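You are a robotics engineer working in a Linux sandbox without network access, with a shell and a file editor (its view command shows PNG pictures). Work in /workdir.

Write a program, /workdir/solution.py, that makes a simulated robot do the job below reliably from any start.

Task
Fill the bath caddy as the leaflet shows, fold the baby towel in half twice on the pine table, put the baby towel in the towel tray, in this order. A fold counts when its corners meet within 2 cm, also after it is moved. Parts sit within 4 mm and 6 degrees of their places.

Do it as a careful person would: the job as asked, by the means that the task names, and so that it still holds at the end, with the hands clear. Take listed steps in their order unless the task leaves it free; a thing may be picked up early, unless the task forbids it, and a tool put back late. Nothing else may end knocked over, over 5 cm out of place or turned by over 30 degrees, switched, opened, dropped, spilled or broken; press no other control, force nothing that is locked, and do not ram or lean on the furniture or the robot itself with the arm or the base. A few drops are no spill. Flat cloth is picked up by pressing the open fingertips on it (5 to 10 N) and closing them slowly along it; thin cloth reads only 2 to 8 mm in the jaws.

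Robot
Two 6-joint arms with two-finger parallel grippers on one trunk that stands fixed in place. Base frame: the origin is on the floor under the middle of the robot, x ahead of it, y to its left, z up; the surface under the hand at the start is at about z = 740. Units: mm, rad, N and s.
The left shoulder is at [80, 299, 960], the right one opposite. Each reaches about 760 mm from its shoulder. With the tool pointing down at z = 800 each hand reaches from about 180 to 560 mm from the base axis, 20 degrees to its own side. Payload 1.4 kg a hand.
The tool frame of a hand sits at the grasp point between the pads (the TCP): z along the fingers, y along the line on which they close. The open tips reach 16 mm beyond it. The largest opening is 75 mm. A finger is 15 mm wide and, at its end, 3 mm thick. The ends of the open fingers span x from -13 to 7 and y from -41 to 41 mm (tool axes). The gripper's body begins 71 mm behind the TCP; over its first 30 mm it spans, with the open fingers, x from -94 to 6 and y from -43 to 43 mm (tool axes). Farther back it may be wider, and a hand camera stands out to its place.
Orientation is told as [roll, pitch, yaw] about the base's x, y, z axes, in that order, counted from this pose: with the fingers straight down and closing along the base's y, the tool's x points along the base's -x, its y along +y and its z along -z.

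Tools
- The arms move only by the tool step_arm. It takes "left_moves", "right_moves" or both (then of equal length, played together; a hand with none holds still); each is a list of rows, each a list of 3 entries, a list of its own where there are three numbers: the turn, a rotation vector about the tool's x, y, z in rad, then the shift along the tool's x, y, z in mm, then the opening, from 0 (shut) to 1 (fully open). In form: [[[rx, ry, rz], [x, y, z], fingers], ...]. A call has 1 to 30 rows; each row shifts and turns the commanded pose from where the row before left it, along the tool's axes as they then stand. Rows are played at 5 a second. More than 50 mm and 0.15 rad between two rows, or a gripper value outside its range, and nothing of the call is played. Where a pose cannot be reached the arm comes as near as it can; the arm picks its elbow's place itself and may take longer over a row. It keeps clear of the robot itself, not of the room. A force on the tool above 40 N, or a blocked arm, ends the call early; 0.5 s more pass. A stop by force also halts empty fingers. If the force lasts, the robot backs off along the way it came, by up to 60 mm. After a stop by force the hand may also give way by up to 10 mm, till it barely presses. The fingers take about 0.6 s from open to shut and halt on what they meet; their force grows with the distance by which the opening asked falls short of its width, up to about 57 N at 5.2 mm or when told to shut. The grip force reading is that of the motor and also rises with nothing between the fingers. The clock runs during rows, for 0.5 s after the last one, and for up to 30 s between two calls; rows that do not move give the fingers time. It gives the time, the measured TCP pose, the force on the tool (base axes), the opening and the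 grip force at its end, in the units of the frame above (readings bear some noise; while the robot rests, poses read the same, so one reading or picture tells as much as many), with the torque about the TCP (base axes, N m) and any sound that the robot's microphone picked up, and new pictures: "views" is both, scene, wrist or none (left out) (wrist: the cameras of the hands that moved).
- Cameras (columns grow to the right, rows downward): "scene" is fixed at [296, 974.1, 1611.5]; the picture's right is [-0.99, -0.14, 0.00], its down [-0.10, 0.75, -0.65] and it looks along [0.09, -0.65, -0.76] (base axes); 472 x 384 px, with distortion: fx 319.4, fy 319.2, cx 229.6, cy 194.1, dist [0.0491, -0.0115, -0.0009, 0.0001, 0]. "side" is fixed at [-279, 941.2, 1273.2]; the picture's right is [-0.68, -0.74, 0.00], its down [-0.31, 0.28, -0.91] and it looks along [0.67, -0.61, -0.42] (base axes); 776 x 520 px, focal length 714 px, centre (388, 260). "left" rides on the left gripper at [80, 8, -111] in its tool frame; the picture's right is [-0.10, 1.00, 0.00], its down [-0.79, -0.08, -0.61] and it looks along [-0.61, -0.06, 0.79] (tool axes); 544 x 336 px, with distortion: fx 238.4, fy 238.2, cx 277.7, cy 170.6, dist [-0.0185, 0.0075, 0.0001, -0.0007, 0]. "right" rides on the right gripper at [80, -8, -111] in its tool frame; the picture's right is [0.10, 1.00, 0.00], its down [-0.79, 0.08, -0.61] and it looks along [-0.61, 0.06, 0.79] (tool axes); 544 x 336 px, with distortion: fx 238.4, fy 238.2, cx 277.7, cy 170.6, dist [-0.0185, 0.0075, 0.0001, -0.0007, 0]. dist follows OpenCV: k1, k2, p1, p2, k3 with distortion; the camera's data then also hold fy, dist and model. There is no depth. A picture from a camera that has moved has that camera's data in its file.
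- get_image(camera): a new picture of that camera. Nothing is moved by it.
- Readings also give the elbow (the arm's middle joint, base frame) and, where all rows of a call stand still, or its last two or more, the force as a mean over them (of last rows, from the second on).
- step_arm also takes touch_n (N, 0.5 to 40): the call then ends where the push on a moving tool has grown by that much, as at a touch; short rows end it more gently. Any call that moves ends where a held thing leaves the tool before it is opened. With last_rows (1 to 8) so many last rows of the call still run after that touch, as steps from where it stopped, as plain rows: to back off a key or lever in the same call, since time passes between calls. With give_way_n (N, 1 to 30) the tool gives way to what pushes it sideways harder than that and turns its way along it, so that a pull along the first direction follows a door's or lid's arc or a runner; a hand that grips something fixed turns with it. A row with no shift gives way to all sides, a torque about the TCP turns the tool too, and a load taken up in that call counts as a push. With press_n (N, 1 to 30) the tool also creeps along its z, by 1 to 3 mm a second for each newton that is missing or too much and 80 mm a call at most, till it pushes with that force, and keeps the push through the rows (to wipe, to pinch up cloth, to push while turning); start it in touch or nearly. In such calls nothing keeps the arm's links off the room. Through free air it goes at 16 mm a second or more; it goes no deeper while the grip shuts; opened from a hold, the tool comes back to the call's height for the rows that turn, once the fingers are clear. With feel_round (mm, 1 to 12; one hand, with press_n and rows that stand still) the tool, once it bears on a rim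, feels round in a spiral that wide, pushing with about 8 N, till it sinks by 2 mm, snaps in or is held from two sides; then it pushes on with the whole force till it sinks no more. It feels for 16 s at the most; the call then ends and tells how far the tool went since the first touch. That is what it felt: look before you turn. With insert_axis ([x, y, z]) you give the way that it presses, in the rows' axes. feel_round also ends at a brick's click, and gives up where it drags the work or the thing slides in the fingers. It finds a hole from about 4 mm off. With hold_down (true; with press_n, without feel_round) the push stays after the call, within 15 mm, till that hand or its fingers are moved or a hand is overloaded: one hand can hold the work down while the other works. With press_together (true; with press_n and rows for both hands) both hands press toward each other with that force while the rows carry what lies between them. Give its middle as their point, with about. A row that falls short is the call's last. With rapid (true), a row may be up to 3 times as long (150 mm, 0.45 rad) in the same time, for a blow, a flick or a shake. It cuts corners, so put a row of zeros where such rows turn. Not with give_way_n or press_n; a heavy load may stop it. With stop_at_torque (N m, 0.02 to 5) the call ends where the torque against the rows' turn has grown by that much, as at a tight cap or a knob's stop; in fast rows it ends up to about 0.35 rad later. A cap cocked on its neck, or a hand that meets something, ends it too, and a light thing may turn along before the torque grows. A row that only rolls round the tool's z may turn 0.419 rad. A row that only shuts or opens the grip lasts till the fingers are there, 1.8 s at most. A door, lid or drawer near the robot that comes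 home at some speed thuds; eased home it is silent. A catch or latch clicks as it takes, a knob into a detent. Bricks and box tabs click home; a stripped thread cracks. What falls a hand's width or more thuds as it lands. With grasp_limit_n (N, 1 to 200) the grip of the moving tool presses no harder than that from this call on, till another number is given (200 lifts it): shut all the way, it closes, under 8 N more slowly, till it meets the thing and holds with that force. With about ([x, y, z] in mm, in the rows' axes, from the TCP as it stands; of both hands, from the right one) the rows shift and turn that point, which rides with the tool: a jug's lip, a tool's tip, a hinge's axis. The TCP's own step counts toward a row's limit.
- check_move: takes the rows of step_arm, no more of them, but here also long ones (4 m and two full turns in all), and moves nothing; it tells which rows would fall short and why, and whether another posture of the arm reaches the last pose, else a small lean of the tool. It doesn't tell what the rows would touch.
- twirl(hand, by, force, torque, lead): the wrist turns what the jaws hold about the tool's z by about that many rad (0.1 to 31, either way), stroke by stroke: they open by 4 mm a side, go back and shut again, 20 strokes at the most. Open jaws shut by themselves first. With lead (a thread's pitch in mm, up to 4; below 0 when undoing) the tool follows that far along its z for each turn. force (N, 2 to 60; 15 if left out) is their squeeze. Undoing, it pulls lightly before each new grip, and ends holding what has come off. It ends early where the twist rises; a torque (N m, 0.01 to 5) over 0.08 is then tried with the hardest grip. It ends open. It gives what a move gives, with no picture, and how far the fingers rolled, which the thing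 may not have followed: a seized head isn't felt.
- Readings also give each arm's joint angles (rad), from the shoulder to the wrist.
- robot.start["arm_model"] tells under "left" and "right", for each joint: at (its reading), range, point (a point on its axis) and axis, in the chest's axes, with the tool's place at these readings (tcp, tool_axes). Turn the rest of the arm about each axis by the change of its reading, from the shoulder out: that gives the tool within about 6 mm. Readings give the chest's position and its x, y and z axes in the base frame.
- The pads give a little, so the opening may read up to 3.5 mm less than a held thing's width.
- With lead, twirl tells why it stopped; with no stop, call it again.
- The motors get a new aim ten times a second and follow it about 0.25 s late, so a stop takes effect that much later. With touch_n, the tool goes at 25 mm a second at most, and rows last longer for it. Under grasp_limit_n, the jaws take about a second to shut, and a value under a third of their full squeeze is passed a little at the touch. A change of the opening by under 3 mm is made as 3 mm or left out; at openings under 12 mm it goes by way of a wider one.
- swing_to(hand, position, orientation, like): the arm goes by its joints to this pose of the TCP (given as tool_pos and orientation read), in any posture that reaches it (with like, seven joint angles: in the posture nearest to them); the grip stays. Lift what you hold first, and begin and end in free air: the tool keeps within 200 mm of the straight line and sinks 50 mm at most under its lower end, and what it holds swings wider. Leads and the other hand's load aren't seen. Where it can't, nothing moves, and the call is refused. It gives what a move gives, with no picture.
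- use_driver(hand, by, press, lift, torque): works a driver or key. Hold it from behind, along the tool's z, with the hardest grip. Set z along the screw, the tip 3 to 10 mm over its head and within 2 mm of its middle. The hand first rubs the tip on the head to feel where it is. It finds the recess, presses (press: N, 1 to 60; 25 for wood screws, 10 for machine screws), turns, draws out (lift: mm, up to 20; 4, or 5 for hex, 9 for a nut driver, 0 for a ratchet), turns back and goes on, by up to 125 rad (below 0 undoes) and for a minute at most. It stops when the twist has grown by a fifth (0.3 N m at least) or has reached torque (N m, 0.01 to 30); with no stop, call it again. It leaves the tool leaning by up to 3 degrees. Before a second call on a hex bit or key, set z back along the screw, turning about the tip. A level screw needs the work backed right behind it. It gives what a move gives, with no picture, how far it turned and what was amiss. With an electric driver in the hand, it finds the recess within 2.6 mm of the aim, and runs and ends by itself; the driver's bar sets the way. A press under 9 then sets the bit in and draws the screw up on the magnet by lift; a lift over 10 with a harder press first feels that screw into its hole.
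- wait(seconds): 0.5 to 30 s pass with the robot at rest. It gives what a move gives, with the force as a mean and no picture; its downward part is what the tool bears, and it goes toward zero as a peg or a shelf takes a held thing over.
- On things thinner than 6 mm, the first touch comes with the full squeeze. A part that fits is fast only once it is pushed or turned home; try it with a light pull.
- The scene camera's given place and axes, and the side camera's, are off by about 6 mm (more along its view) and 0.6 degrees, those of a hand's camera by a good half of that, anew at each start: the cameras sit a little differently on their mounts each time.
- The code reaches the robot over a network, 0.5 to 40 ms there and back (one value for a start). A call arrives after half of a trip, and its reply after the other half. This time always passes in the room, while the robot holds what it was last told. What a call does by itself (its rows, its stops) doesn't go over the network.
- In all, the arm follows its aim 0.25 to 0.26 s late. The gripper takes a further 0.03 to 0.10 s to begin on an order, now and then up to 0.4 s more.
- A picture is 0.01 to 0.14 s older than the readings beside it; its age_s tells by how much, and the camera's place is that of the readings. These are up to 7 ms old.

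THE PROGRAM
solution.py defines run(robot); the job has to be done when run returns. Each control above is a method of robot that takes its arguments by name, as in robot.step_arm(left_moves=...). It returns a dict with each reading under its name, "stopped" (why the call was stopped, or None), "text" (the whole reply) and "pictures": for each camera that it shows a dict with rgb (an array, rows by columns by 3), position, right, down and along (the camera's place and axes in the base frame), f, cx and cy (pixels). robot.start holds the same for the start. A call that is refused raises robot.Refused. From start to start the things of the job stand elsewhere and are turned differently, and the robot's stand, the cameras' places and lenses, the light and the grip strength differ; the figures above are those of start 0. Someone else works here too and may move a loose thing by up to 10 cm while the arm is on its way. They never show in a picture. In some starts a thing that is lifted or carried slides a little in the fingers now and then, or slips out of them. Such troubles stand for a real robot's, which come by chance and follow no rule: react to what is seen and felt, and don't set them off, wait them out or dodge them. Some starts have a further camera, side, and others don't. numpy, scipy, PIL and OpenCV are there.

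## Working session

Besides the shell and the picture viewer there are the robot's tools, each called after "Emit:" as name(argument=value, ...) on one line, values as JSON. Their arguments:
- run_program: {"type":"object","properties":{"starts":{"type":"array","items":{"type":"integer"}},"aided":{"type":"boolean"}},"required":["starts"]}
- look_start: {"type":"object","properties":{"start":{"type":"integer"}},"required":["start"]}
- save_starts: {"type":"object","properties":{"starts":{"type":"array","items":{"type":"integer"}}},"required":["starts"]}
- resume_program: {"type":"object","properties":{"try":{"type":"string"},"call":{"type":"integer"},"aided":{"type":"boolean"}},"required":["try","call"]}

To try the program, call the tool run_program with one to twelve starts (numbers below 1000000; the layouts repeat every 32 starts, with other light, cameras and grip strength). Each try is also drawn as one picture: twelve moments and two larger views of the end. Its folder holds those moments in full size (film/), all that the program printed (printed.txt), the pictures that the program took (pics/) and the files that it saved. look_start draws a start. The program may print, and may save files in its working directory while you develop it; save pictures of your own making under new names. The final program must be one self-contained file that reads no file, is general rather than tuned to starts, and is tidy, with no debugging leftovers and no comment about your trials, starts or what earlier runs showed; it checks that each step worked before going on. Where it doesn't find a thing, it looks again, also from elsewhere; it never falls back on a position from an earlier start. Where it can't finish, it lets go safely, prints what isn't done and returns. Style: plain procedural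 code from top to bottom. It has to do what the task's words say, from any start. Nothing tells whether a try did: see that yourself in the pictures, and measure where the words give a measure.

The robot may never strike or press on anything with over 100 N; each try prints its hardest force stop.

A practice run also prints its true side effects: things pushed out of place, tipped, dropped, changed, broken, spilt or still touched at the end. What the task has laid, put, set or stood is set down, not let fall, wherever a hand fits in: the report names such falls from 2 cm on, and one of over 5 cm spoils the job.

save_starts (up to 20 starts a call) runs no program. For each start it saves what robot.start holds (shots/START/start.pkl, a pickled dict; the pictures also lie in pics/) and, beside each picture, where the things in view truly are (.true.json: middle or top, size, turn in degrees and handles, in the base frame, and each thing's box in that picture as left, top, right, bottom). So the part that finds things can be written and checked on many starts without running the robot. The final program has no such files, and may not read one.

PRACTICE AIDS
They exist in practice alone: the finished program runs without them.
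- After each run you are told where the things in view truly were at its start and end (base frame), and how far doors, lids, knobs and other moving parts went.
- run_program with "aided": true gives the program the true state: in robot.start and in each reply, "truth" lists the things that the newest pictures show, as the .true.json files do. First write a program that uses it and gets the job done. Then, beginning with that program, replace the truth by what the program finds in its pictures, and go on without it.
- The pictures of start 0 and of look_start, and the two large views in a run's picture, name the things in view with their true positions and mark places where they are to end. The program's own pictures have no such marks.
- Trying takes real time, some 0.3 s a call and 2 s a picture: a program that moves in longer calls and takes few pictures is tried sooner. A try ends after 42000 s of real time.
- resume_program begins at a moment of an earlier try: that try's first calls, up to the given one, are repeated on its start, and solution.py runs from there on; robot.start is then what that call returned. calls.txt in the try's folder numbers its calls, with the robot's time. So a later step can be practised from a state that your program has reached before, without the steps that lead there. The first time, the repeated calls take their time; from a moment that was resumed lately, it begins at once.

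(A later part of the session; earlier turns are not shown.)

```bash
cd /workdir && cat src/p4_things.py src/p5_plan.py
```

```text
# ---------------------------------------------------------------- the things
# Each has its frame at the middle of its foot. A grip is the point that is held, how far the
# tips reach past it, the width there, the directions in which the jaws may close and how little
# it is liked. A release is a lift and a tilt off the place that make room for the fingers.

FLOOR = 6.0
YAWS = 24
ANY_WAY, ACROSS_Y, ACROSS_X = range(YAWS), (0, YAWS // 2), (YAWS // 4, 3 * YAWS // 4)


def new_thing(name, place, parts, solids, grips, **traits):
    traits = dict(dict(alike=YAWS, socket=False, rim=34.0, foot=0.0, stand=None, squeeze=35.0, sway=(12, 8, 25), releases=[], fallen=[rot_x(np.pi / 2)]), **traits)
    return Record(name=name, place=np.array([*place, FLOOR]), parts=parts, solids=solids, grips=grips,
                  points=np.vstack([points for points, _ in parts]), pose=None, placed=False, alarms=0, spurned=[], **traits)


def bottle(name, colours, x, r, h):
    body = turned((2.7, 0.955 * r), (h - 40, 0.965 * r), (h - 31, 0.73 * r + 2.7), (h - 23.5, 0.36 * r + 6.4), (h - 18, 9.7))
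    return new_thing(name, (x, 40), [(body, colours), (turned((h - 18, 12), (h - 2, 12), (h, 10)), "white")],
                     [(0, 0, r, r, r, 0, h - 32), (0, 0, *[r / 2 + 6.5] * 3, 0, h - 22), (0, 0, 12, 12, 12, 0, h)],
                     [((0, 0, z), 11, 2 * r, ANY_WAY, 0) for z in range(max(h - 48, 54), 52, -16)] + [((0, 0, h - 9), 8, 24, ANY_WAY, 4)], socket=True)


def divider(name, x):
    return new_thing(name, (x, -29), [(plate(4, 73.2, 44.7) + 0.9 * UP, "teal")], [(0, 0, 2, 37, 0, 0, 46)],
                     [((0, 0, 35), 14, 4, ACROSS_X, 0)], alike=2, socket=True, rim=27.0, foot=6.0, stand=(0, 0, 9, 28, 0, -6, 15),
                     squeeze=45.0, fallen=[rot_y(np.pi / 2)])


def leaflet_parts():
    """The things for the caddy, in the leaflet's order."""
    body = np.maximum(oval((0, 0, 13.7), (25.5, 18.7, 18.4)), [-99, -99, 0])
    return [
        divider("first divider", -55), divider("second divider", 21),
        new_thing("soap", (-93, -29), [(block(52, 36, (0, 12, 1.5), (3, 12, 0.6), (12, 12, 0), (23, 12, 1.9)), "lilac")],
                  [(0, 0, 26, 18, 10, 0, 24)], [((0, 0, 12), 8, 36, ACROSS_Y, 0), ((0, 0, 14), 5, 52, ACROSS_X, 1)],
                  alike=2, squeeze=20.0, releases=[(9, rot_y(-0.12)), (13, rot_y(-0.12)), (18, rot_y(-0.08))]),
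        new_thing("cream jar", (-17, -29), [(turned((34, 22.7), (44, 22.7), (46, 20.5)), "red"), (turned((1.4, 22.1), (34, 22.1)), "white")],
                  [(0, 0, 23, 23, 23, 0, 47)], [((0, 0, 38), 10, 46, ANY_WAY, 0)], fallen=[rot_x(np.pi / 2), rot_x(np.pi)]),
        new_thing("duck", (59, -29), [(body, "yellow"), (oval((11, 0, 37), [12] * 3), "yellow"), (oval((-21.3, 0, 25.6), [5.6] * 3), "yellow"),
                                      (oval((25.3, 0, 34.8), (4.9, 5.8, 2.6)), "orange")],
                  [(0, 0, 26, 19, 19, 0, 27), (11, 0, 12, 12, 12, 0, 49)],
                  [((0, 0, 14), 10, 37, ACROSS_Y, 0), ((11, 0, 37), 6, 24, [k for k in ANY_WAY if k % 12 not in (4, 5, 6, 7, 8)], 12)],
                  alike=1, squeeze=8.0, sway=(16, 16, 150), fallen=[rot_x(1.4), rot_x(-1.4)]),
        bottle("bath foam bottle", "yellow white", -101, 20, 125), bottle("shampoo bottle", "blue", -45, 18.5, 118),
        bottle("body milk bottle", "pink white", 11, 17, 108), bottle("massage oil bottle", "green", 67, 15, 98),
        new_thing("hairbrush", (116, -35), [(oval((8.1, 0, 105), (8.1, 14, 14)), "white"), (oval((0, 0, 105), (6, 16, 16)), "beech"),
                                            (turned((1, 7.2), (79, 7.3), (89, 5.3)), "beech")],
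                  [(0, 0, 7.5, 7.5, 7.5, 0, 88), (4, 0, 11, 15, 6, 88, 120)], [((4, 0, 104), 14, 20, ACROSS_X, 0)],
                  alike=1, socket=True, sway=(50, 25, 25), foot=5.0, stand=(0, 31, 22, 52, 0, -5, 27), fallen=[rot_y(-np.pi / 2), rot_y(np.pi / 2)]),
        new_thing("thermometer", (116, 37), [(turned((9.5, 4.8), (13.5, 6.25), (99, 6.25), (102.5, 5), (104, 3.5)), "orange")], [(0, 0, 6.5, 6.5, 6.5, 0, 104)],
                  [((0, 0, 60), 12, 13, ANY_WAY, 0), ((0, 0, 88), 12, 13, ANY_WAY, 2)], socket=True, foot=5.0, stand=(0, 0, 22, 22, 22, -5, 27))]


CADDY_SOLIDS = [(0, 40, 133, 31, 0, 0, 40), (115, 0, 18, 71, 0, 0, 40), (0, -69, 133, 2, 0, 0, 33), (-131, 0, 2, 71, 0, 0, 33),
                *[(x, y, 7, 3.5, 0, 0, 33) for x in (-55, 21) for y in (-63.5, 5.5)]]
LEAFLET_SLOPE = 0.47
LEAFLET_SOLID = (100, 0, 100, 212, 0, 0, 300)
ROBOT_SOLIDS = [(40, 0, 135, 450, 0, 780, 878), (60, 300, 55, 55, 50, 860, 1000), (60, -300, 55, 55, 50, 860, 1000)]


def is_upright(pose):
    return pose[1][2, 2] > 0.97


def probe_scores(views, probes, spots, turn):
    """How well points of known colours bear out each of some places, for a thing turned so."""
    total, count = np.zeros(len(spots)), np.full(len(spots), 0.4)
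    for view in views:
        for points, colours in probes:
            pixels = project(view, spots[:, None] + points @ turn.T).reshape(len(spots), -1, 2)
            seen = in_sight(view, pixels) / (len(points) * len(probes))
            total += (sample(colour_map(view, colours), pixels) * seen).sum(1)
            count += seen.sum(1)
    return total / count


def grid(centre, half_x, half_y, step):
    return centre + np.array([[x, y, 0] for x in np.arange(-half_x, half_x + 1, step) for y in np.arange(-half_y, half_y + 1, step)])


def colour_spots(views, thing, height, known):
    """Places near which a picture shows a patch of the thing's colour, of about its size, each with that picture."""
    points, colours = thing.parts[0]
    size = np.sort(np.ptp(points, axis=0))[1:].prod()
    spots = []
    for view in views:
        patch = (colour_map(view, colours.split()[0]) > 0.5) & ~view.hidden
        _, _, stats, middles = cv2.connectedComponentsWithStats(cv2.morphologyEx(np.uint8(patch), cv2.MORPH_OPEN, np.ones((2, 2))))
        for area, spot in zip(stats[1:, 4], on_level(view, middles, TABLE + height)[1:]):
            share = area * (np.linalg.norm(spot - view.p) / view.focal[0]) ** 2 / size
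            if area > 14 and 0.06 < share < 5 and 130 < spot[0] < 860 and -150 < spot[1] < 1000:
                spots.append((min(share, 1) - screened(view.p, 3 * spot[None] - 2 * view.p, known)[0], spot, view))
    chosen = []
    for _, spot, view in sorted(spots, key=lambda item: -item[0]):
        if all(np.linalg.norm(spot - other) > 25 or view is not seen_in for other, seen_in in chosen):
            chosen.append((spot, view))
    return chosen[:18]


def colour_probes(thing):
    """Points spread through each part of a thing, with its colours."""
    random = np.random.default_rng(0)
    return [(random.dirichlet(np.full(len(points), 1.0 / len(points)), 30) @ points, colours) for points, colours in thing.parts]


def fit_resting(views, thing, pose, spread, screens, doubt=1):
    """Fit a resting thing in each picture; doubt is how far the cameras' heights and tilts may be off, in their usual errors.
    Gives the best picture's pose and share, the most points in sight, and how much all the pictures together speak for it."""
    tilt, rise = (5 * doubt, 1.5 * doubt) if is_upright(pose) else (120, 4)
    fits = [fit_outline([view], thing.parts, pose, freedom(pose, [spread, spread, rise], [tilt, tilt, 150]), screens, (12, 8, 5, 3, 2, 2))
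            for view in views if in_sight(view, project(view, placed(thing.points, pose))).any()]
    pose, share, _ = max(fits, key=lambda fit: (fit[1] - 0.3) * min(fit[2], 70), default=(pose, 0, 0))
    return Record(pose=pose, share=share, count=max((fit[2] for fit in fits), default=0),
                  support=sum((fit[1] - 0.3) * min(fit[2], 70) for fit in fits))


def search_thing(views, thing, tip, others, hints):
    """The best fit of a thing anywhere on the table, standing (tip is no turn) or tipped over, or None."""
    standing = tip[2, 2] > 0.9
    lift = thing.foot if standing else -(thing.points @ tip[2]).min()
    middle, solids = thing.parts[0][0].mean(0), gather(others)
    probes = colour_probes(thing)
    yaws = np.linspace(0, 2 * np.pi / (thing.alike if standing else 1), 1 if standing and thing.alike == YAWS else YAWS, endpoint=False)

    def is_free(pose):
        return clearance(np.array([[*placed(middle, pose), 0]]), solids) > 2

    guesses = []
    for spot, view in colour_spots(views, thing, lift + middle @ tip[2], solids) + [(spot, None) for spot in hints]:
        options = []
        for turn in (rot_z(yaw) @ tip for yaw in yaws):
            spots = grid(np.r_[(spot - turn @ middle)[:2], TABLE + lift], *[21 if len(yaws) > 1 else 48] * 2, 3)
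            scores = probe_scores(views, probes, spots, turn) + (probe_scores([view], probes, spots, turn) if view else 0.5)
            options.append((scores.max(), (spots[scores.argmax()], turn)))
        guesses += sorted((option for option in options if is_free(option[1])), key=lambda item: -item[0])[:3]
    fits = [fit_resting(views, thing, pose, 10, gather(others + [(pose, [thing.stand])]) if standing and thing.stand else solids)
            for score, pose in sorted(guesses, key=lambda item: -item[0])[:14] if score > 0.6]
    return max((fit for fit in fits if is_free(fit.pose) and fit.share > 0.45 and fit.support > 6), key=lambda fit: fit.support, default=None)


def find_leaflet(views):
    """The pose of the leaflet's foot: white above it, wood before and beside it."""
    margin = [[LEAFLET_SLOPE * z, y, z] for z in (7, 14) for y in range(-200, 201, 25)] + [[LEAFLET_SLOPE * z, y, z] for z in (40, 80, 120) for y in (-203, 203)]
    wood = [[-9, y, 0] for y in range(-200, 201, 25)] + [[x, y, 0] for x in (0, 5, 10, 15) for y in (-222, 222)]
    probes = [(np.array(margin, float), "white"), (np.array(wood, float), "pine")]
    spots = grid(np.array([700, 400, TABLE]), 200, 300, 10)
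    scores = [(probe_scores(views, probes, spots, rot_z(yaw)), yaw) for yaw in np.radians(np.arange(-36, 37, 3))]
    best, yaw = max(scores, key=lambda item: item[0].max())
    return (spots[best.argmax()], rot_z(yaw)), best.max()


# ------------------------------------------------------------------ planning

LEANS = np.arange(-1.3, 1.31, 0.1)
APPROACH = 70.0
GRIP_GAP, RELEASE_GAP = 7.0, 2.0
PALM = np.array([[x, y, -70, 17] for x in (-79, -56, -32, -9) for y in (-28, 0, 28)] + [[-44, 0, z, 33] for z in (-100, -130, -166)]
                + [[x, 8, -125, 16] for x in (5, 30, 55)] + [[88, 8, -118, 23]], float)


def finger_spheres(opening):
    """Spheres (x, y, z, radius) that fill the two fingers."""
    spheres = []
    for z in (14.5, 10, 5, 0, -6, -13, -21, -30, -40, -52):
        radius = np.interp(z, [-47, -27, -7, 3, 16], [23, 15, 9, 6, 3]) / 2
        back = np.interp(z, [-48, -42, -33, -7, 16], [-93, -63, -45, -23, -5])
        spheres += [[x, side * (opening / 2 + radius), z, radius] for side in (1, -1)
                    for x in np.linspace(back + radius, 7 - radius, int((7 - back) / max(2 * radius, 7)) + 2)]
    return np.array(spheres)


def hand_spheres(opening):
    return np.vstack([finger_spheres(opening), PALM])


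def arm_spheres(arm, q, spheres):
    """The tool's spheres and those of the wrist and forearm, in the room."""
    p, R, points, axes = chain(arm, q + arm.offsets)
    links = [[*points[4] - 63 * axes[4], 42], [*points[3], 48], [*0.7 * points[3] + 0.3 * points[2], 45]]
    return np.vstack([np.c_[spheres[:, :3] @ R.T + p, spheres[:, 3]], links])


def bodies(world, but=()):
    """The pose and solids of all that is known to stand about."""
    found = [((np.zeros(3), np.eye(3)), ROBOT_SOLIDS), (world.caddy, CADDY_SOLIDS), *world.stands.values()]
    if world.leaflet is not None:
        found.append(((world.leaflet[0], world.leaflet[1] @ rot_y(np.arctan(LEAFLET_SLOPE))), [LEAFLET_SOLID]))
    return found + [(thing.pose, thing.solids) for thing in world.things
                    if thing.pose is not None and all(thing is not other for other in but)]


def obstacles(world, but=()):
    return gather(bodies(world, but))


def in_caddy(world, point):
    return np.abs(placed(point, invert(world.caddy))[:2] / [133, 71]).max() < 1


def grip_gap(world, thing):
    """How far from each side of a thing the open jaws come down."""
    return 4.0 if in_caddy(world, thing.pose[0]) and not thing.socket else GRIP_GAP


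def lowest(spheres):
    return (spheres[:, 2] - spheres[:, 3]).min()


def grasps_of(thing):
    """Every way to hold a thing, with the tool's pose in the thing's frame; those that leave its foot out of sight
    are disliked, and so are those like one that has failed."""
    own = gather([((np.zeros(3), np.eye(3)), thing.solids)])
    grasps = []
    for number, (point, bite, width, ways, dislike) in enumerate(thing.grips):
        for way in ways:
            for step, lean in enumerate(LEANS):
                R = tool_axes(2 * np.pi * way / YAWS, lean)
                p = point - R[:, 2] * (16 - bite)
                if clearance(np.c_[PALM[:, :3] @ R.T + p, PALM[:, 3]], own) > 1:
                    across, _, along = (placed(thing.points, invert((p, R))) - [80, 8, -111]).T
                    unseen = np.clip(((across / along).max() + 0.12) / 0.03, 0, 3) ** 2
                    tried = sum(number == key[0] and abs(wrap(way - key[1], YAWS)) < 3 and abs(step - key[2]) < 3 for key in thing.spurned)
                    grasps.append(Record(key=(number, way, step), tool=(p, R), point=np.array(point, float), width=width,
                                         dislike=dislike + unseen + 4 * tried))
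    return grasps


def grasp_cost(arm, solids, pose, grasp, spheres, lift):
    """How awkward it is to come to a thing at this pose with open jaws, and to lift it; inf if it can't be done."""
    p, R = compose(pose, grasp.tool)
    if R[2, 2] > -0.2 or abs(R[2, 1]) > 0.3:
        return np.inf
    postures = []
    for offset in (0 * UP, lift * UP, -APPROACH * R[:, 2], lift / 2 * UP, -APPROACH / 2 * R[:, 2]):
        postures.append(motors_for(arm, p + offset, R))
        if slack(postures[-1]) < 0.035:
            return np.inf
    spheres = np.vstack([arm_spheres(arm, q, spheres) for q in postures])
    free, room, bend = clearance(spheres, solids), min(map(slack, postures)), min(elbow_bend(arm, q) for q in postures)
    if free < 0 or lowest(spheres) < TABLE + 0.5:
        return np.inf
    return ((max(10 - free, 0) / 3) ** 2 + (max(0.15 - room, 0) / 0.07) ** 2 + (max(1.15 - bend, 0) / 0.25) ** 2
            + 3 * (1 + R[2, 2]) * (3 if R[2, 0] > 0 else 1) + (postures[0][5] / 2) ** 2)


def grasp_costs(arm, solids, pose, grasps, gap, lift):
    hands = {width: hand_spheres(min(width + 2 * gap, 75)) for width in {grasp.width for grasp in grasps}}
    return np.array([grasp_cost(arm, solids, pose, grasp, hands[grasp.width], lift) for grasp in grasps])


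def ways_to_put(arm, solids, thing, grasps, pose, lift):
    """For each grasp, the cost of setting the thing at a pose or at the best one that is alike, and that pose."""
    costs = dict(zip((grasp.key for grasp in grasps), grasp_costs(arm, solids, pose, grasps, RELEASE_GAP, lift)))
    best = [min((costs.get((number, (way + turn) % YAWS, step), np.inf), turn) for turn in range(0, YAWS, YAWS // thing.alike))
            for number, way, step in (grasp.key for grasp in grasps)]
    return np.array([cost for cost, _ in best]), [(pose[0], pose[1] @ rot_z(2 * np.pi * turn / YAWS)) for _, turn in best]


def place_of(caddy, thing):
    return compose(caddy, (thing.place, np.eye(3)))


def cheapest(picks, puts, grasps, final):
    costs, poses = puts
    k = (picks + costs).argmin()
    return Record(cost=picks[k] + costs[k], grasp=grasps[k], goal=poses[k], final=final)


def free_spot(solids, avoid=()):
    """An empty spot of the table within easy reach, away from the points to avoid."""
    def worth(spot):
        gap = min([clearance(np.array([[*spot + 20 * UP, 0]]), solids), *(np.linalg.norm(spot - point) - 130 for point in avoid)])
        return min(gap, 90) - 0.1 * np.linalg.norm(spot[:2] - [350, 350])
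    return max(grid(np.array([430, 500, TABLE]), 90, 240, 15), key=worth)


def halts(world, thing, solids):
    """Standing poses at which a thing may be gripped anew: turned where it stands or at its place, or at a free spot."""
    turns = [rot_z(turn) for turn in np.radians([-120, -90, -60, -30, 30, 60, 90, 120])]
    if thing.foot:
        p, R = place_of(world.caddy, thing)
        return [(p, turn @ R) for turn in turns if thing.alike == 1]
    spot = free_spot(solids)
    return ([(thing.pose[0], turn @ rot_z(yaw_of(thing.pose[1]))) for turn in turns if is_upright(thing.pose) and thing.alike < YAWS]
            + [(spot, rot_z(yaw)) for yaw in np.arange(0, 2 * np.pi / thing.alike - 0.01, np.pi / 6)])


def plan_transfer(arm, world, thing, gone=()):
    """The grasp for a thing and the pose to bring it to: its place or, where no grasp does for both, a halt on the way."""
    solids, grasps = obstacles(world, [thing, *gone]), grasps_of(thing)
    dislikes = np.array([grasp.dislike for grasp in grasps])
    picks = grasp_costs(arm, solids, thing.pose, grasps, grip_gap(world, thing), 45) + dislikes
    steep = (np.abs(LEANS[[grasp.key[2] for grasp in grasps]]) - 0.4).clip(0) * 15 * len(thing.spurned) * thing.socket
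    puts = []
    for lift, tilt in [(0, np.eye(3)), *thing.releases]:
        costs, poses = ways_to_put(arm, solids, thing, grasps, compose(place_of(world.caddy, thing), (lift * UP, tilt)), 50 - lift)
        puts.append((costs + lift / 3 + steep, poses))
    plans = [cheapest(picks, put, grasps, True) for put in puts]
    last = np.min([costs for costs, _ in puts], 0) + dislikes
    if min(plan.cost for plan in plans) > 10 + picks.min() + last.min():
        for halt in halts(world, thing, solids):
            costs, poses = ways_to_put(arm, solids, thing, grasps, halt, 50 if thing.foot else 30)
            if halt[0] is thing.pose[0]:
                costs, poses = grasp_costs(arm, solids, halt, grasps, GRIP_GAP, 5), [halt] * len(grasps)
            plans.append(cheapest(picks, (costs, poses), grasps, bool(thing.foot)))
            if np.isfinite(plans[-1].cost):
                plans[-1].cost += 8 + (grasp_costs(arm, solids, halt, grasps, GRIP_GAP, 45) + last).min()
    return min(plans, key=lambda plan: plan.cost)


def plan_aside(arm, world, thing, avoid):
    solids, grasps = obstacles(world, [thing]), grasps_of(thing)
    picks = grasp_costs(arm, solids, thing.pose, grasps, GRIP_GAP, 45) + [grasp.dislike for grasp in grasps]
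    spot = free_spot(solids, avoid)
    return min((cheapest(picks, ways_to_put(arm, solids, thing, grasps, (spot, rot_z(yaw)), 30), grasps, False)
                for yaw in np.arange(0, 2 * np.pi / thing.alike - 0.01, np.pi / 4)), key=lambda plan: plan.cost)


def next_move(arm, world, thing):
    """The thing to move and its plan: this one, or first another that stands in the hand's way."""
    plan = plan_transfer(arm, world, thing)
    ends = [thing.pose[0], place_of(world.caddy, thing)[0]]
    ends += [end - 120 * rot_z(heading(arm, end))[:, 0] for end in ends]
    loose = [other for other in world.things if other is not thing and other.pose is not None and not other.placed and not other.foot]
    loose.sort(key=lambda other: min(np.linalg.norm(other.pose[0] - end) for end in ends))
    for count in range(1, len(loose) + 1 if plan.cost > 20 else 0):
        if plan_transfer(arm, world, thing, loose[:count]).cost < min(plan.cost - 12, 30):
            aside = plan_aside(arm, world, loose[count - 1], ends)
            if np.isfinite(aside.cost):
                return loose[count - 1], aside
    if not np.isfinite(plan.cost):
        raise Trouble("no way to grip the " + thing.name + " was found")
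    return thing, plan


def raised(arm, q, spheres, height):
    """A posture above the given one in which the spheres are over a height, leaning as far as that takes."""
    p, R = forward(arm, q + arm.offsets)
    turn = rot_z(heading(arm, p))
    for lean in sorted(np.arange(-0.7, 0.91, 0.05), key=abs):
        leaned = turn @ rot_y(-lean) @ turn.T @ R
        rise = max(height - p[2] - ((spheres[:, :3] @ leaned[2]) - spheres[:, 3]).min(), 0)
        above = motors_for(arm, p + rise * UP, leaned)
        if slack(above) > 0.02:
            return above
    return q


def route(arm, solids, spheres, goal, least):
    """Postures to a goal on the lowest way over a least height that keeps the spheres clear."""
    def gap(q):
        body = arm_spheres(arm, q, spheres)
        return min(clearance(body, solids), lowest(body) - TABLE)

    wanted, ways = min(22, gap(arm.q) - 2, gap(goal) - 2), []
    for height in np.arange(least, TABLE + 231, 20):
        stops = [arm.q, raised(arm, arm.q, spheres, height), raised(arm, goal, spheres, height), goal]
        legs = [joint_line(a, b, 0.06) for a, b in zip(stops, stops[1:])]
        ways.append((min(min(map(gap, legs[0] + legs[2])) - wanted, min(map(gap, legs[1])) - 22), legs))
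        if ways[-1][0] >= 0:
            break
    return max(ways, key=lambda way: way[0])[1]
```

```bash
cd /workdir && cat src/p2_cam.py src/p3_see.py
```

```text
# ------------------------------------------------------------------- cameras

def view_of(picture):
    u, _, vt = np.linalg.svd(np.array([picture["right"], picture["down"], picture["along"]], float).T)
    return Record(rgb=np.ascontiguousarray(picture["rgb"]), p=np.array(picture["position"], float), R=u @ vt,
                  focal=np.array([picture["f"], picture.get("fy", picture["f"])], float),
                  centre=np.array([picture["cx"], picture["cy"]], float),
                  dist=np.array(picture.get("dist", np.zeros(5)), float),
                  hidden=np.zeros(picture["rgb"].shape[:2], bool))


def project(view, points, pose=None):
    """Pixels of points; those behind or far beside the camera land far outside the picture."""
    p, R = pose or (view.p, view.R)
    local = (np.reshape(points, (-1, 3)) - p) @ R
    depth = np.maximum(local[:, 2], 1.0)
    x, y = local[:, 0] / depth, local[:, 1] / depth
    k1, k2, p1, p2 = view.dist[:4]
    r2 = np.minimum(x * x + y * y, 2.5)
    k = 1 + k1 * r2 + k2 * r2 * r2
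    xy = np.c_[x * (k + 2 * p1 * y.clip(-2, 2) + 2 * p2 * x.clip(-2, 2)) + p2 * r2,
               y * (k + 2 * p1 * y.clip(-2, 2) + 2 * p2 * x.clip(-2, 2)) + p1 * r2]
    return xy.clip(-30, 30) * view.focal + view.centre


def on_level(view, pixels, z):
    """Where the rays through pixels meet the height z."""
    K = np.array([[view.focal[0], 0, view.centre[0]], [0, view.focal[1], view.centre[1]], [0, 0, 1]])
    xy = cv2.undistortPoints(np.reshape(pixels, (-1, 1, 2)).astype(float), K, view.dist)[:, 0]
    rays = np.c_[xy, np.ones(len(xy))] @ view.R.T
    return view.p + rays * ((z - view.p[2]) / np.minimum(rays[:, 2], -0.02))[:, None]


def sample(image, pixels):
    """Values of a float image between its pixels."""
    grid = np.reshape(pixels, (len(pixels), -1, 2)).astype(np.float32)
    values = cv2.remap(image, grid[..., 0], grid[..., 1], cv2.INTER_LINEAR, borderMode=cv2.BORDER_REPLICATE)
    return values.reshape(np.shape(pixels)[:-1] + image.shape[2:])


def in_sight(view, pixels, border=3):
    height, width = view.hidden.shape
    col, row = np.moveaxis(np.asarray(pixels), -1, 0)
    inside = (col >= border) & (col < width - border) & (row >= border) & (row < height - border)
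    return inside & ~view.hidden[row.clip(0, height - 1).astype(int), col.clip(0, width - 1).astype(int)]


def from_above(view, image, centre, size, z, scale):
    """The image as a map of the level z (rows along y, columns along x), and where that is in sight."""
    x, y = np.meshgrid(*(centre[k] + (np.arange(int(size[k] / scale)) - (int(size[k] / scale) - 1) / 2) * scale for k in (0, 1)))
    pixels = project(view, np.stack([x, y, np.full_like(x, z)], -1)).reshape(*x.shape, 2)
    return sample(image, pixels), in_sight(view, pixels, 1)


def gripper_mask(rgb):
    """The pixels of the black gripper, which reaches into the picture from below."""
    soft = cv2.GaussianBlur(rgb, (5, 5), 0).astype(np.float32)
    light, spread = soft.max(2), soft.max(2) - soft.min(2)
    limit = 0.42 * np.percentile(light[:len(light) // 2], 70)
    dark = cv2.morphologyEx(((light < limit) & (spread < 0.45 * limit)).astype(np.uint8), cv2.MORPH_OPEN, np.ones((3, 3)))
    labels = cv2.connectedComponents(dark)[1]
    counts = np.bincount(labels[-30:, labels.shape[1] // 3:-labels.shape[1] // 3].ravel(), minlength=2)
    return cv2.dilate((labels == counts[1:].argmax() + 1).astype(np.uint8), np.ones((7, 7))) > 0


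def look(arm):
    """A new picture of the hand's camera, with its calibrated pose."""
    take_readings(arm, arm.robot.wait(seconds=0.5))
    view = view_of(arm.robot.get_image(camera=arm.hand)["pictures"][arm.hand])
    view.angles, view.tool = gear_angles(arm), tool_pose(arm)
    view.p, view.R = view.tool[0] + view.tool[1] @ arm.mount[0], view.tool[1] @ arm.mount[1]
    view.hidden = gripper_mask(view.rgb)
    return balance(view)


def shifted(pose, change):
    """A pose moved by change: a shift, and a turn in mrad about its own origin."""
    return pose[0] + change[:3], rot(np.multiply(change[3:6], 1e-3)) @ pose[1]


def robust_step(J, residuals, scale, prior, prior_offset, worth=1.0):
    """The Gauss-Newton step under a Cauchy loss, and its information matrix."""
    step = np.zeros(J.shape[1])
    for _ in range(6):
        weights = worth / (1 + ((residuals + J @ step) / scale) ** 2) / scale ** 2
        information = J.T @ (J * weights[:, None])
        step = -np.linalg.solve(information + prior, J.T @ (weights * residuals) + prior @ prior_offset)
    return step, information


def strongest(profiles, offsets):
    """The place and height of each profile's peak; the height is 0 where it lies at an end."""
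    best = profiles.argmax(1)
    k, i = best.clip(1, len(offsets) - 2), np.arange(len(best))
    a, b, c = profiles[i, k - 1], profiles[i, k], profiles[i, k + 1]
    place = offsets[k] + (offsets[1] - offsets[0]) * np.clip((a - c) / (2 * (a - 2 * b + c) - 1e-6), -1, 1)
    return place, np.where(best == k, b, 0)


# ----------------------------------------------------------------- the caddy
# Its frame: the middle of its foot, x toward the small holes, y toward the bottles' row.

CADDY_HOLES = [(-101, 40, 21), (-45, 40, 19.5), (11, 40, 18), (67, 40, 16), (116, 37, 7.25), (116, -35, 8.25)]


def caddy_edges():
    """Points on the caddy's upper edges, the way to their bright side, and the walls that must face away."""
    points, bright, wall = [], [], []
    for x, y, radius in CADDY_HOLES:
        for a in np.linspace(0, 2 * np.pi, 24 if radius > 10 else 14, endpoint=False):
            points.append([x + radius * np.cos(a), y + radius * np.sin(a), 40])
            bright.append([np.cos(a), np.sin(a), 0])
            wall.append(0)
    for a, b, z, toward, low in [((-133, 71), (133, 71), 40, (0, -1), 0), ((133, -71), (133, 71), 40, (-1, 0), 0),
                                 ((-133, 9), (-133, 71), 40, (1, 0), 0), ((99, -71), (133, -71), 40, (0, 1), 0),
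                                 ((-123, 9), (91, 9), 40, (0, 1), 0), ((99, -71), (99, 9), 40, (1, 0), 0),
                                 ((-133, -70.5), (91, -70.5), 33, (0, 1), 1), ((-132.7, -70), (-132.7, -3), 33, (1, 0), 1)]:
        for t in np.linspace(0.06, 0.94, int(np.hypot(*np.subtract(a, b)) / 6.5)):
            points.append([*np.add(np.multiply(a, 1 - t), np.multiply(b, t)), z])
            bright.append([*toward, 0])
            wall.append(low)
    return np.array(points, float), np.array(bright, float), np.array(wall, bool)


CADDY_EDGES = caddy_edges()


def fit_caddy(view, pose, spread, searches, screens=None):
    """Fit the caddy's edges from a guess of its pose, whose six errors are about spread (mm, mrad).
    Gives the pose, the share of the edges in sight that agree, their number and the fit's information."""
    points, bright, low_wall = CADDY_EDGES
    image = cv2.GaussianBlur(view.rgb.min(2).astype(np.float32), (0, 0), 0.7)
    prior = np.diag(np.r_[1 / np.square(spread), 6.0])
    change = np.zeros(7)
    for search in searches:
        p, R = shifted(pose, change)
        world, toward = points @ R.T + p, bright @ R.T
        pixels = project(view, world)
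        along = project(view, world + 0.2 * np.cross(toward, R[:, 2])) - pixels
        along /= np.linalg.norm(along, axis=1)[:, None] + 1e-9
        normal = np.c_[-along[:, 1], along[:, 0]]
        normal *= np.sign(((project(view, world + 0.2 * toward) - pixels) * normal).sum(1))[:, None]
        offsets = np.arange(-search - 1, search + 1.01, 0.25)
        spots = pixels[:, None] + offsets[:, None] * normal[:, None]
        profiles = sum(sample(image, spots + k * along[:, None]) for k in (-1, 0, 1)) / 3
        found, contrast = strongest(profiles[:, 8:] - profiles[:, :-8], offsets[4:-4])
        seen = in_sight(view, pixels, 5) & ~screened(view.p, world, screens) & (~low_wall | (((view.p - world) * toward).sum(1) > 0))
        good = seen & (contrast > 12)
        if good.sum() < 25:
            return pose, 0.0, 0, np.zeros((6, 6))
        columns = [((project(view, points[good] @ Rk.T + pk) - pixels[good]) * normal[good]).sum(1) / 0.05
                   for pk, Rk in (shifted(pose, change + 0.05 * e) for e in np.eye(7)[:6])]
        J = np.column_stack(columns + [np.ones(good.sum())])
        step, information = robust_step(J, change[6] - found[good], max(search / 4, 0.4), prior, change)
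        residuals = change[6] - found[good] + J @ step
        change += step
    information = information[:6, :6] - np.outer(information[:6, 6], information[6, :6]) / (information[6, 6] + 6)
    agree = int((np.abs(residuals) < 0.7).sum())
    return shifted(pose, change), agree / seen.sum(), agree, information


def caddy_candidates(view, centre, size, yaws):
    """Poses at which a map of the picture looks like the caddy's top, best first."""
    white = cv2.GaussianBlur(view.rgb.min(2).astype(np.float32), (0, 0), 0.8)
    chart, seen = from_above(view, white, centre, size, TABLE + 40, 3.0)
    if seen.sum() < 2000:
        return []
    chart = np.where(seen, np.maximum(chart, 0.8 * np.median(chart[seen])), np.median(chart[seen])).astype(np.float32)
    found = []
    for yaw in yaws:
        def corners(points):
            return np.int32((np.array(points) @ rot_z(yaw)[:2, :2].T / 3 + 55) * 16)
        template = np.zeros((111, 111), np.float32)
        cv2.fillPoly(template, [corners([(-133, 71), (133, 71), (133, -71), (-133, -71)])], 0.6, shift=4)
        cv2.fillPoly(template, [corners([(-133, 71), (133, 71), (133, -71), (99, -71), (99, 9), (-133, 9)])], 1, shift=4)
        for x, y, radius in CADDY_HOLES:
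            cv2.circle(template, corners([(x, y)])[0].tolist(), int(radius * 16 / 3), 0, -1, shift=4)
        _, score, _, (col, row) = cv2.minMaxLoc(cv2.matchTemplate(chart, cv2.GaussianBlur(template, (0, 0), 1), cv2.TM_CCOEFF_NORMED))
        xy = centre[:2] + (np.array([col, row]) + 55 - (np.array(chart.shape[::-1]) - 1) / 2) * 3
        found.append((score, (np.r_[xy, TABLE], rot_z(yaw))))
    return [pose for score, pose in sorted(found, key=lambda item: -item[0]) if score > 0.3]


def search_caddy(view, centre, size, yaws, spread):
    """The best fit of the caddy within a part of the table, or None."""
    fits = [fit_caddy(view, pose, spread, (12, 9, 6, 6, 4, 3, 2, 2)) for pose in caddy_candidates(view, centre, size, yaws)[:5]]
    fits = [fit for fit in fits if fit[1] > 0.6 and fit[2] > 110]
    return max(fits, key=lambda fit: fit[2]) if fits else None


# --------------------------------------------------------------- calibration

def solve_calibration(arm, shots, caddy, caddy_spread):
    """Set the joint offsets, the shoulder's shift and tilt and the camera's mount that best explain the
    caddy's fits in shots. Gives the caddy's pose."""
    drawn = as_drawn(arm)
    working = [inverse(drawn, shoulder(drawn) + [x, 0, -150], tool_axes(0, 0.1)) for x in (300, 400)]
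    spreads = np.r_[15, 15, 15, 80, 50, 50, [25] * 3, 7, 11, [3.5] * 3, [6.5] * 3, caddy_spread]
    usual = np.r_[np.zeros(10), -8, np.zeros(9)]

    def adopt(x):
        arm.offsets, arm.shift, arm.tilt = x[:6] * 1e-3, x[6:9], rot(np.r_[x[9:11], 0] * 1e-3)
        arm.mount = shifted(arm.given_mount, x[11:17])
        return shifted(caddy, [x[17], x[18], 0, 0, 0, x[19]])

    def residuals(x):
        p, R = adopt(x)
        out = [(x - usual) / spreads] + [(forward(arm, q + arm.offsets)[0] - forward(drawn, q)[0]) / 7 for q in working]
        for view, seen, weight in shots:
            camera = compose(forward(arm, view.angles + arm.offsets), arm.mount)
            seen_p, seen_R = compose(camera, compose(invert((view.p, view.R)), seen))
            out.append(weight @ np.r_[seen_p - p, 1e3 * rot_vector(seen_R @ R.T)])
        return np.concatenate(out)

    return adopt(least_squares(residuals, np.zeros(20), loss="soft_l1", f_scale=2.0).x)


def calibration_postures(arm, caddy, count):
    """Postures, as unlike each other as can be, from which the hand's camera sees the caddy."""
    random, found = np.random.default_rng(0), []
    nearest = max(230, np.linalg.norm((caddy[0] - shoulder(arm))[:2]) - 400)
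    for _ in range(3000):
        turn = heading(arm, caddy[0])
        R = rot_z(turn) @ rot_y(-random.uniform(-0.1, 0.9)) @ rot_x(random.uniform(-0.35, 0.35)) @ tool_axes(random.uniform(-1.3, 1.3))
        p = caddy[0] + 30 * UP - R @ (random.uniform(nearest, nearest + 180) * np.array([-0.3, 0, 0.95]) + arm.mount[0])
        q = motors_for(arm, p, R)
        camera = p + R @ arm.mount[0]
        if (slack(q) > 0.08 and 1.2 < q[2] < 2.3 and min(p[2], camera[2] - 20) > 925 and 230 < p[0] < caddy[0][0] + 30
                and camera[0] > 190 and (p[1] > 150 if arm.side > 0 else p[1] < 260)):
            found.append(q)
    chosen = [arm.q]
    while found and len(chosen) <= count:
        gaps = np.linalg.norm((np.array(found)[:, None] - chosen) * [2, 1.5, 1, 1, 1.5, 0.6], axis=2).min(1)
        chosen.append(found.pop(gaps.argmax()))
    ordered = [chosen.pop(0)]
    while chosen:
        ordered.append(chosen.pop(int(np.argmin([np.abs(q - ordered[-1]).max() for q in chosen]))))
    return ordered[1:]


def calibrate(arm, caddy, caddy_spread, count):
    """Calibrate the arm from several pictures of the caddy. Gives the caddy's pose."""
    shots, guess = [], caddy
    for q in calibration_postures(arm, caddy, count + 4):
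        swing(arm, q)
        view = look(arm)
        fit = fit_caddy(view, guess, [10, 10, 10, 30, 30, 30], (10, 6, 4, 2, 2)) if len(shots) > 1 else None
        if fit is None or fit[1] < 0.7 or fit[2] < 110:
            fit = search_caddy(view, guess[0], (560, 560), yaw_of(guess[1]) + np.radians([-8, -4, 0, 4, 8]), [30, 30, 25, 90, 90, 90])
        if fit is not None:
            doubt = np.linalg.inv(fit[3] + 1e-6 * np.eye(6)) + np.diag(np.square([0.5, 0.5, 0.4, 1.5, 1.5, 1.5]))
            shots.append((view, fit[0], np.linalg.cholesky(np.linalg.inv(doubt)).T))
            guess = solve_calibration(arm, shots, caddy, caddy_spread)
        if len(shots) == count:
            break
    if len(shots) < 3:
        raise Trouble("the " + arm.hand + " hand's camera did not see the caddy well enough")
    return guess


def find_caddy(arm):
    """Look for the caddy from above, from one place after another."""
    for x, y in [(400, 350), (450, 250), (450, 480), (330, 350), (500, 350)]:
        swing(arm, motors_for(arm, [x, y, 1000], tool_axes(0, 0.1 + max(x - 420, 0) * 0.003)))
        fit = search_caddy(look(arm), np.array([500, y]), (760, 860), np.radians(np.arange(0, 360, 6)), [30, 30, 25, 90, 90, 90])
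        if fit is not None:
            return np.r_[fit[0][0][:2], TABLE], rot_z(yaw_of(fit[0][1]))
    raise Trouble("the caddy was not found")


# ------------------------------------------------------------ seeing things
# A thing is a list of convex parts, each with its corner points and its colours.

WOOD = np.float32([0.8, 0.675, 0.49])
HUES = {"yellow": (49, 9, 0.62), "orange": (21, 9, 0.66), "red": (0, 9, 0.52), "pink": (341, 11, 0.34),
        "lilac": (295, 50, 0.14), "blue": (216, 11, 0.42), "sky": (196, 14, 0.25), "teal": (165, 28, 0.24),
        "green": (108, 24, 0.42), "purple": (267, 22, 0.17), "beech": (32, 7, 0.47), "pine": (35, 9, 0.24)}


def ramp(values, middle, width):
    return np.clip((values - middle) / width + 0.5, 0, 1)


def balance(view):
    """Give the view its picture with the light and the colour cast taken out, judged by the table's wood."""
    soft = cv2.GaussianBlur(view.rgb.astype(np.float32), (0, 0), 0.6) / 255
    hue, saturation, value = cv2.split(cv2.cvtColor(soft, cv2.COLOR_RGB2HSV))
    wood = (hue > 22) & (hue < 48) & (saturation > 0.25) & (saturation < 0.62) & (value > 0.25) & ~view.hidden
    if (wood & (value < 0.97)).sum() > 1500:
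        wood &= value < 0.97
    wood &= value > 0.8 * np.percentile(value[wood], 60) if wood.sum() > 500 else False
    view.image = soft * (WOOD / np.median(soft[wood], 0) if wood.any() else 1)
    view.hsv, view.maps = cv2.split(cv2.cvtColor(view.image, cv2.COLOR_RGB2HSV)), {}
    return view


def colour_map(view, colours, roughly=False):
    """How much each pixel has the first of some colours; the others count half."""
    if (colours, roughly) not in view.maps:
        hue, saturation, value = view.hsv
        if " " in colours:
            first, other = colours.split(" ", 1)
            chart = np.maximum(colour_map(view, first, roughly), 0.5 * colour_map(view, other))
        elif colours == "white":
            chart = ramp(-saturation, -0.28 if roughly else -0.2, 0.1) * ramp(value, 0.42, 0.15)
        else:
            middle, width, least = np.multiply(HUES[colours], (1, 1, 0.55)) + (0, 20, 0) if roughly else HUES[colours]
            chart = ramp(-np.abs(wrap(hue - middle, 360)), -width, 6) * ramp(saturation, least, 0.12) * ramp(value, 0.14, 0.08)
        view.maps[colours, roughly] = chart.astype(np.float32)
    return view.maps[colours, roughly]


def turned(*rings, sides=28):
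    """The corner points of a turned shape with these (height, radius) rings."""
    angles = np.linspace(0, 2 * np.pi, sides, endpoint=False)
    return np.array([[r * np.cos(a), r * np.sin(a), z] for z, r in rings for a in angles]) * [1.003, 1.003, 1]


def oval(centre, radii):
    angles = np.linspace(-np.pi / 2, np.pi / 2, 11)
    return turned(*zip(np.sin(angles), np.cos(angles)), sides=20) * 1.005 * np.array(radii) + centre


def block(length, width, *rings):
    """The corner points of a box with these (height, corner radius, inset) rings."""
    return np.array([[np.sign(np.cos(a)) * (length / 2 - r) + (r - inset) * np.cos(a),
                      np.sign(np.sin(a)) * (width / 2 - r) + (r - inset) * np.sin(a), z]
                     for z, r, inset in rings
                     for a in (np.arange(4)[:, None] * np.pi / 2 + np.linspace(0.01, np.pi / 2 - 0.01, 5)).ravel()])


def plate(length, width, height):
    return np.array([[x * length / 2, y * width / 2, z] for x in (-1, 1) for y in (-1, 1) for z in (0, height)])


def facing(view, parts, pose):
    """The parts, a plate as those of its faces that are not seen from behind or so slantwise that they shine."""
    points, colours = parts[0]
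    if len(points) > 8:
        return parts
    eye = placed(view.p, invert(pose))
    faces = [points[list(face)] for face in ((1, 5, 7, 3), (0, 2, 6, 4), (0, 1, 3, 2), (4, 6, 7, 5), (0, 4, 5, 1), (2, 3, 7, 6))]
    return [(face, colours) for face in faces if unit(face.mean(0) - points.mean(0)) @ unit(eye - face.mean(0)) > 0.13]


def hulls(view, parts, pose):
    """For each part, the corner points that bound it in the picture, and their pixels."""
    found = []
    for points, _ in parts:
        local = (placed(points, pose) - view.p) @ view.R
        order = cv2.convexHull(np.float32(local[:, :2] / np.maximum(local[:, 2:], 1)), returnPoints=False)[:, 0]
        found.append((points[order], project(view, placed(points[order], pose))))
    return found


def silhouette(view, parts, pose, grow=0):
    mask = np.zeros(view.hidden.shape, np.uint8)
    for _, pixels in hulls(view, parts, pose):
        cv2.fillPoly(mask, [np.int32(pixels * 4)], 1, shift=2)
    return cv2.dilate(mask, np.ones((2 * grow + 1, 2 * grow + 1))) > 0


def outline(view, parts, pose, screens):
    """For each part, points along the edges that it shows, their pixels, the way out of it and its colours."""
    parts = facing(view, parts, pose)
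    rims = hulls(view, parts, pose)
    depths = [np.linalg.norm(placed(points.mean(0), pose) - view.p) for points, _ in parts]
    edges = []
    for k, (points, pixels) in enumerate(rims):
        points, pixels = np.vstack([points, points[:1]]), np.vstack([pixels, pixels[:1]])
        run = np.r_[0, np.cumsum(np.linalg.norm(np.diff(pixels, axis=0), axis=1) + 1e-6)]
        at = np.linspace(0, run[-1], int(np.clip(run[-1] / 2.5, 12, 160)), endpoint=False)
        points, before, after = (np.column_stack([np.interp(at + lead, run, axis, period=run[-1]) for axis in points.T])
                                 for lead in (0, -0.7, 0.7))
        pixels = project(view, placed(points, pose))
        along = project(view, placed(after, pose)) - project(view, placed(before, pose))
        outward = along[:, ::-1] * [1, -1] / (np.linalg.norm(along, axis=1)[:, None] + 1e-9)
        keep = in_sight(view, pixels, 4) & ~screened(view.p, placed(points, pose), screens)
        for j, (_, other) in enumerate(rims):
            if j != k and (depths[j] < depths[k] or parts[j][1] == parts[k][1]):
                keep &= np.array([cv2.pointPolygonTest(np.float32(other), spot, True) < -0.8 for spot in pixels.tolist()])
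        edges.append((points[keep], pixels[keep], outward[keep], parts[k][1]))
    return edges


def find_edges(view, colours, pixels, outward, search):
    """How far out from each pixel the picture shows the edge of a part, and how sure that is (0 to 1)."""
    offsets = np.arange(-search - 3, search + 3.01, 0.5)
    spots = pixels[:, None] + offsets[:, None] * outward[:, None]
    along = outward[:, None, ::-1] * [1, -1]
    profiles = sum(sample(view.image, spots + k * along) for k in (-1, 0, 1)) / 3
    change = np.linalg.norm(profiles[:, 7:-3] - profiles[:, 3:-7], axis=2)
    colour = np.array([sample(colour_map(view, colours), spots), 0.5 * sample(colour_map(view, colours, True), spots)])
    fitting = 0.15 + np.clip(np.maximum(colour[..., :-10], 0.8 * colour[..., 3:-7]) - colour[..., 10:], 0, 0.85).max(0)
    worth = np.minimum(change / 0.12, 1) * fitting
    peak = np.zeros(change.shape, bool)
    peak[:, 1:-1] = (change[:, 1:-1] >= change[:, :-2]) & (change[:, 1:-1] > change[:, 2:])
    k = (peak * worth * (1 + change) * (1 - 0.3 * np.abs(offsets[5:-5]) / search)).argmax(1).clip(1, change.shape[1] - 2)
    i = np.arange(len(k))
    a, b, c = change[i, k - 1], change[i, k], change[i, k + 1]
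    return offsets[5 + k] + 0.25 * np.clip((a - c) / (a - 2 * b + c - 1e-6), -1, 1), (peak * worth)[i, k]


def freedom(pose, shifts, turns, frame=None):
    """The ways in which a pose may be wrong: so many mm along and mrad about the axes of a frame."""
    origin, axes = frame or (pose[0], np.eye(3))
    ways = [np.r_[axis * size, 0, 0, 0] for axis, size in zip(axes.T, shifts)]
    return np.array(ways + [size * np.r_[np.cross(axis, pose[0] - origin) * 1e-3, axis] for axis, size in zip(axes.T, turns)]).T


def fit_outline(views, parts, pose, ways, screens, searches=(8, 5, 3, 2, 2), sheen=0.1):
    """Fit a thing's outline from a guess of its pose; sheen is by how many pixels its sides may seem to give way.
    Gives the pose, the share of the outline in sight that the pictures bear out, and the number of points in sight."""
    change = np.zeros(8)
    for search in searches:
        at = shifted(pose, ways @ change[:6])
        rows, gaps, weights, plain = [], [], [], []
        for view in views:
            for points, pixels, outward, colours in outline(view, parts, at, screens):
                if len(points):
                    found, sure = find_edges(view, colours, pixels, outward, search)
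                    moves = [((project(view, placed(points, shifted(at, 0.05 * e))) - pixels) * outward).sum(1) / 0.05 for e in np.eye(6)]
                    rows.append(np.c_[np.column_stack(moves) @ ways, np.full(len(sure), 0.3), sheen * outward[:, 0] ** 2])
                    gaps.append(rows[-1][:, 6:] @ change[6:] - found)
                    weights.append(sure)
                    plain.append(np.full(len(sure), 0.3 if colours == "beech" else 1))
        if sum(map(len, gaps)) < 12:
            return pose, 0.0, 0
        J, gaps, weights = np.vstack(rows), np.concatenate(gaps), np.concatenate(weights)
        step = robust_step(J, gaps, max(search / 3.5, 0.55), np.eye(8), change, weights / 2)[0]
        change += step
    agree = (np.abs(gaps + J @ step) < 1.1) * np.minimum(weights / 0.4, 1)
    return shifted(pose, ways @ change[:6]), np.average(agree, weights=np.concatenate(plain)), len(agree)
```

```bash
cd /workdir && cp -r src src_057 && cat tmp/ed.py tmp/tl.py dev/watch.py dev/tail_f.py tmp/lw.sh && ls runs | tail -3 && python3 tmp/tl.py 056 2>/dev/null | cut -c1-200 | head -60
```

```text
import re
def sub(f,a,b,n=1):
    f='/workdir/src/'+f+'.py' if '/' not in f else f
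    s=open(f).read();assert s.count(a)>=1,(f,a);open(f,'w').write(s.replace(a,b) if n==0 else s.replace(a,b,n))
def subdef(f,name,new):
    f='/workdir/src/'+f+'.py' if '/' not in f else f
    s=open(f).read();a=s.index('def %s('%name);m=re.search(r'\n\n\n',s[a:]);b=a+m.start() if m else len(s.rstrip('\n'))
    open(f,'w').write(s[:a]+new.strip('\n')+s[b:] if new.strip() else s[:a]+s[b:].lstrip('\n'))
# tl.py RUN [from-stage]: compact towel log, corners relative to corner 3
import sys,re,numpy as np
for run in sys.argv[1].split(','):
    on=len(sys.argv)<3;print('==',run)
    for l in open('/workdir/runs/%s/log.txt'%run):
        if l.startswith('STAGE') and len(sys.argv)>2: on=l.split()[1] in sys.argv[2]
        if not on: continue
        l=re.sub(r'\s+',' ',l.replace('array','').replace('(','').replace(')','').replace("'",''))
        if l.startswith('SNAP') and '[' in l:
            c=np.array(l[l.index('[')+1:l.index(']')].split(),int).reshape(4,3);print(' '.join(l.split()[1:3]),c[3,:2],'c0',(c[0]-c[3])[:2],'c2',(c[2]-c[3])[:2],'c1-c2',(c[1]-c[2])[:2],'z',c[:,2]-740,l.split()[-2])
        elif not l.startswith(('REL',' pre')): print(l[:150])

# ---- dev: the free hand watches
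def watch(arm,world,target,yaw,lean=0.55,dist=330):
    for l in np.arange(lean,1.2,.05):
        R=tool_axes(yaw,l);ray=R@unit(np.array([-.32,0,.95]));p=target-dist*ray-R@arm.mount[0]
        if reaches(arm,p,R,.05): break
    arm.grip=1.0;follow((arm,travel(arm,world,(p,R))),rest=2);G.w=arm;G.target=target;G.ims=[]
def shot(tag):
    v=look(G.w);t=tw(G.truth);c=np.array(t['own_corners'],float);G.c=c;G.t=t
    m=project(v,G.target)[0].clip([130,85],[414,251]);im=v.rgb[...,::-1].copy()
    im=cv2.resize(cv2.getRectSubPix(im,(260,170),(float(m[0]),float(m[1]))),(520,340),interpolation=cv2.INTER_CUBIC)
    for k,px in enumerate(project(v,c)):
        x,y=((px-m)*2+[260,170]).astype(int);cv2.circle(im,(int(x),int(y)),2,[(0,255,0),(0,255,255),(0,0,255),(255,255,255)][k],-1)
    im=im[::-1,::-1].copy();cv2.putText(im,tag,(5,15),0,.5,(0,0,255));G.ims.append(im);from mont import mont;cv2.imwrite('watch.png',mont(G.ims,3 if len(G.ims)<10 else 4,520 if len(G.ims)<10 else 400))
    P('SHOT',tag,G.robot.n,c[3,:2].astype(int),'c0',(c[0]-c[3])[:2].astype(int),'c2',(c[2]-c[3])[:2].astype(int),'c1-c2',(c[1]-c[2]).astype(int),'z2',c[2,2]-740,t['top_z']-740,'max %.0f'%max(np.linalg.norm((a-b)[:2]) for a in c for b in c))
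def shut_moving(arm,pose,inward,travel,opening,depth,rows=4,rise=0):
    p,R=pose;p=p-depth*(UP+0.3*rot_z(heading(arm,p))[:,0])
    cm,_=with_leads(arm,line(arm,(p,R),(p+travel*inward+rise*UP,R),1,count=rows))
    grips=[w/75 if w>12 else 0 for w in np.linspace(opening,0,rows+1)[1:]]
    try: play([(arm,cm+cm[-1:],grips+[0])],grasp_limit_n=200)
    except Trouble as e: P('stop',e);set_jaws([arm],0)
def true_right_edge(c,h=7):
    ey=unit((c[3]-c[2])*[1,1,0]);ex=np.cross(ey,UP);p=c[2]-85*ex;p[2]=740+h
    return p,rot_z(np.arctan2(ey[1],ey[0]))
def run(robot):
    robot,L,Rt=auto(robot,[('056_start20',120)]);world=robot.extra;G.keep=False;G.quiet=True
    try:
        watch(L,world,np.array([410,-150,760.]),-1.2,.7,380);shot('start')
        for scoop,bite,travel in [(.25,33,22),(.18,30,22),(.25,33,0),(.35,30,22),(.25,33,32)]:
            grip=Record(**{**vars(DOUBLE),'scoop':scoop,'bite':bite});edge=true_right_edge(G.c);pose=edge_grips([Rt],world,edge,grip)[0].pose
            hover_over([Rt],world,[pose],grip);press_on([Rt],[pose],9);m0=-miss(Rt,*pose,PINCH)
            shut_moving(Rt,pose,edge[1][:,0],travel,44,9);P('V',scoop,bite,travel,'width',Rt.width,m0,-miss(Rt,*pose,PINCH));shot('shut %s %s %s'%(scoop,bite,travel))
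            x=placed(placed(PINCH,tool_pose(Rt)),invert(edge))[0]
            carry([Rt],world,Record(**{**vars(grip),'least':0}),edge,[(x,0,14,scoop),(x+20,0,65,scoop)]);shot('up')
            carry([Rt],world,Record(**{**vars(grip),'least':0}),edge,[(x,0,30,scoop)]);release([Rt],52);shot('flat')
    except Exception: P(traceback.format_exc()[-600:])
#!/bin/bash
d=$(ls -d /workdir/runs/* | tail -1); cut -c1-${1:-220} $d/log.txt; cp $d/watch.png /workdir/tmp/a.png 2>/dev/null
056_start26
056_start9
057_start20
== 056
```

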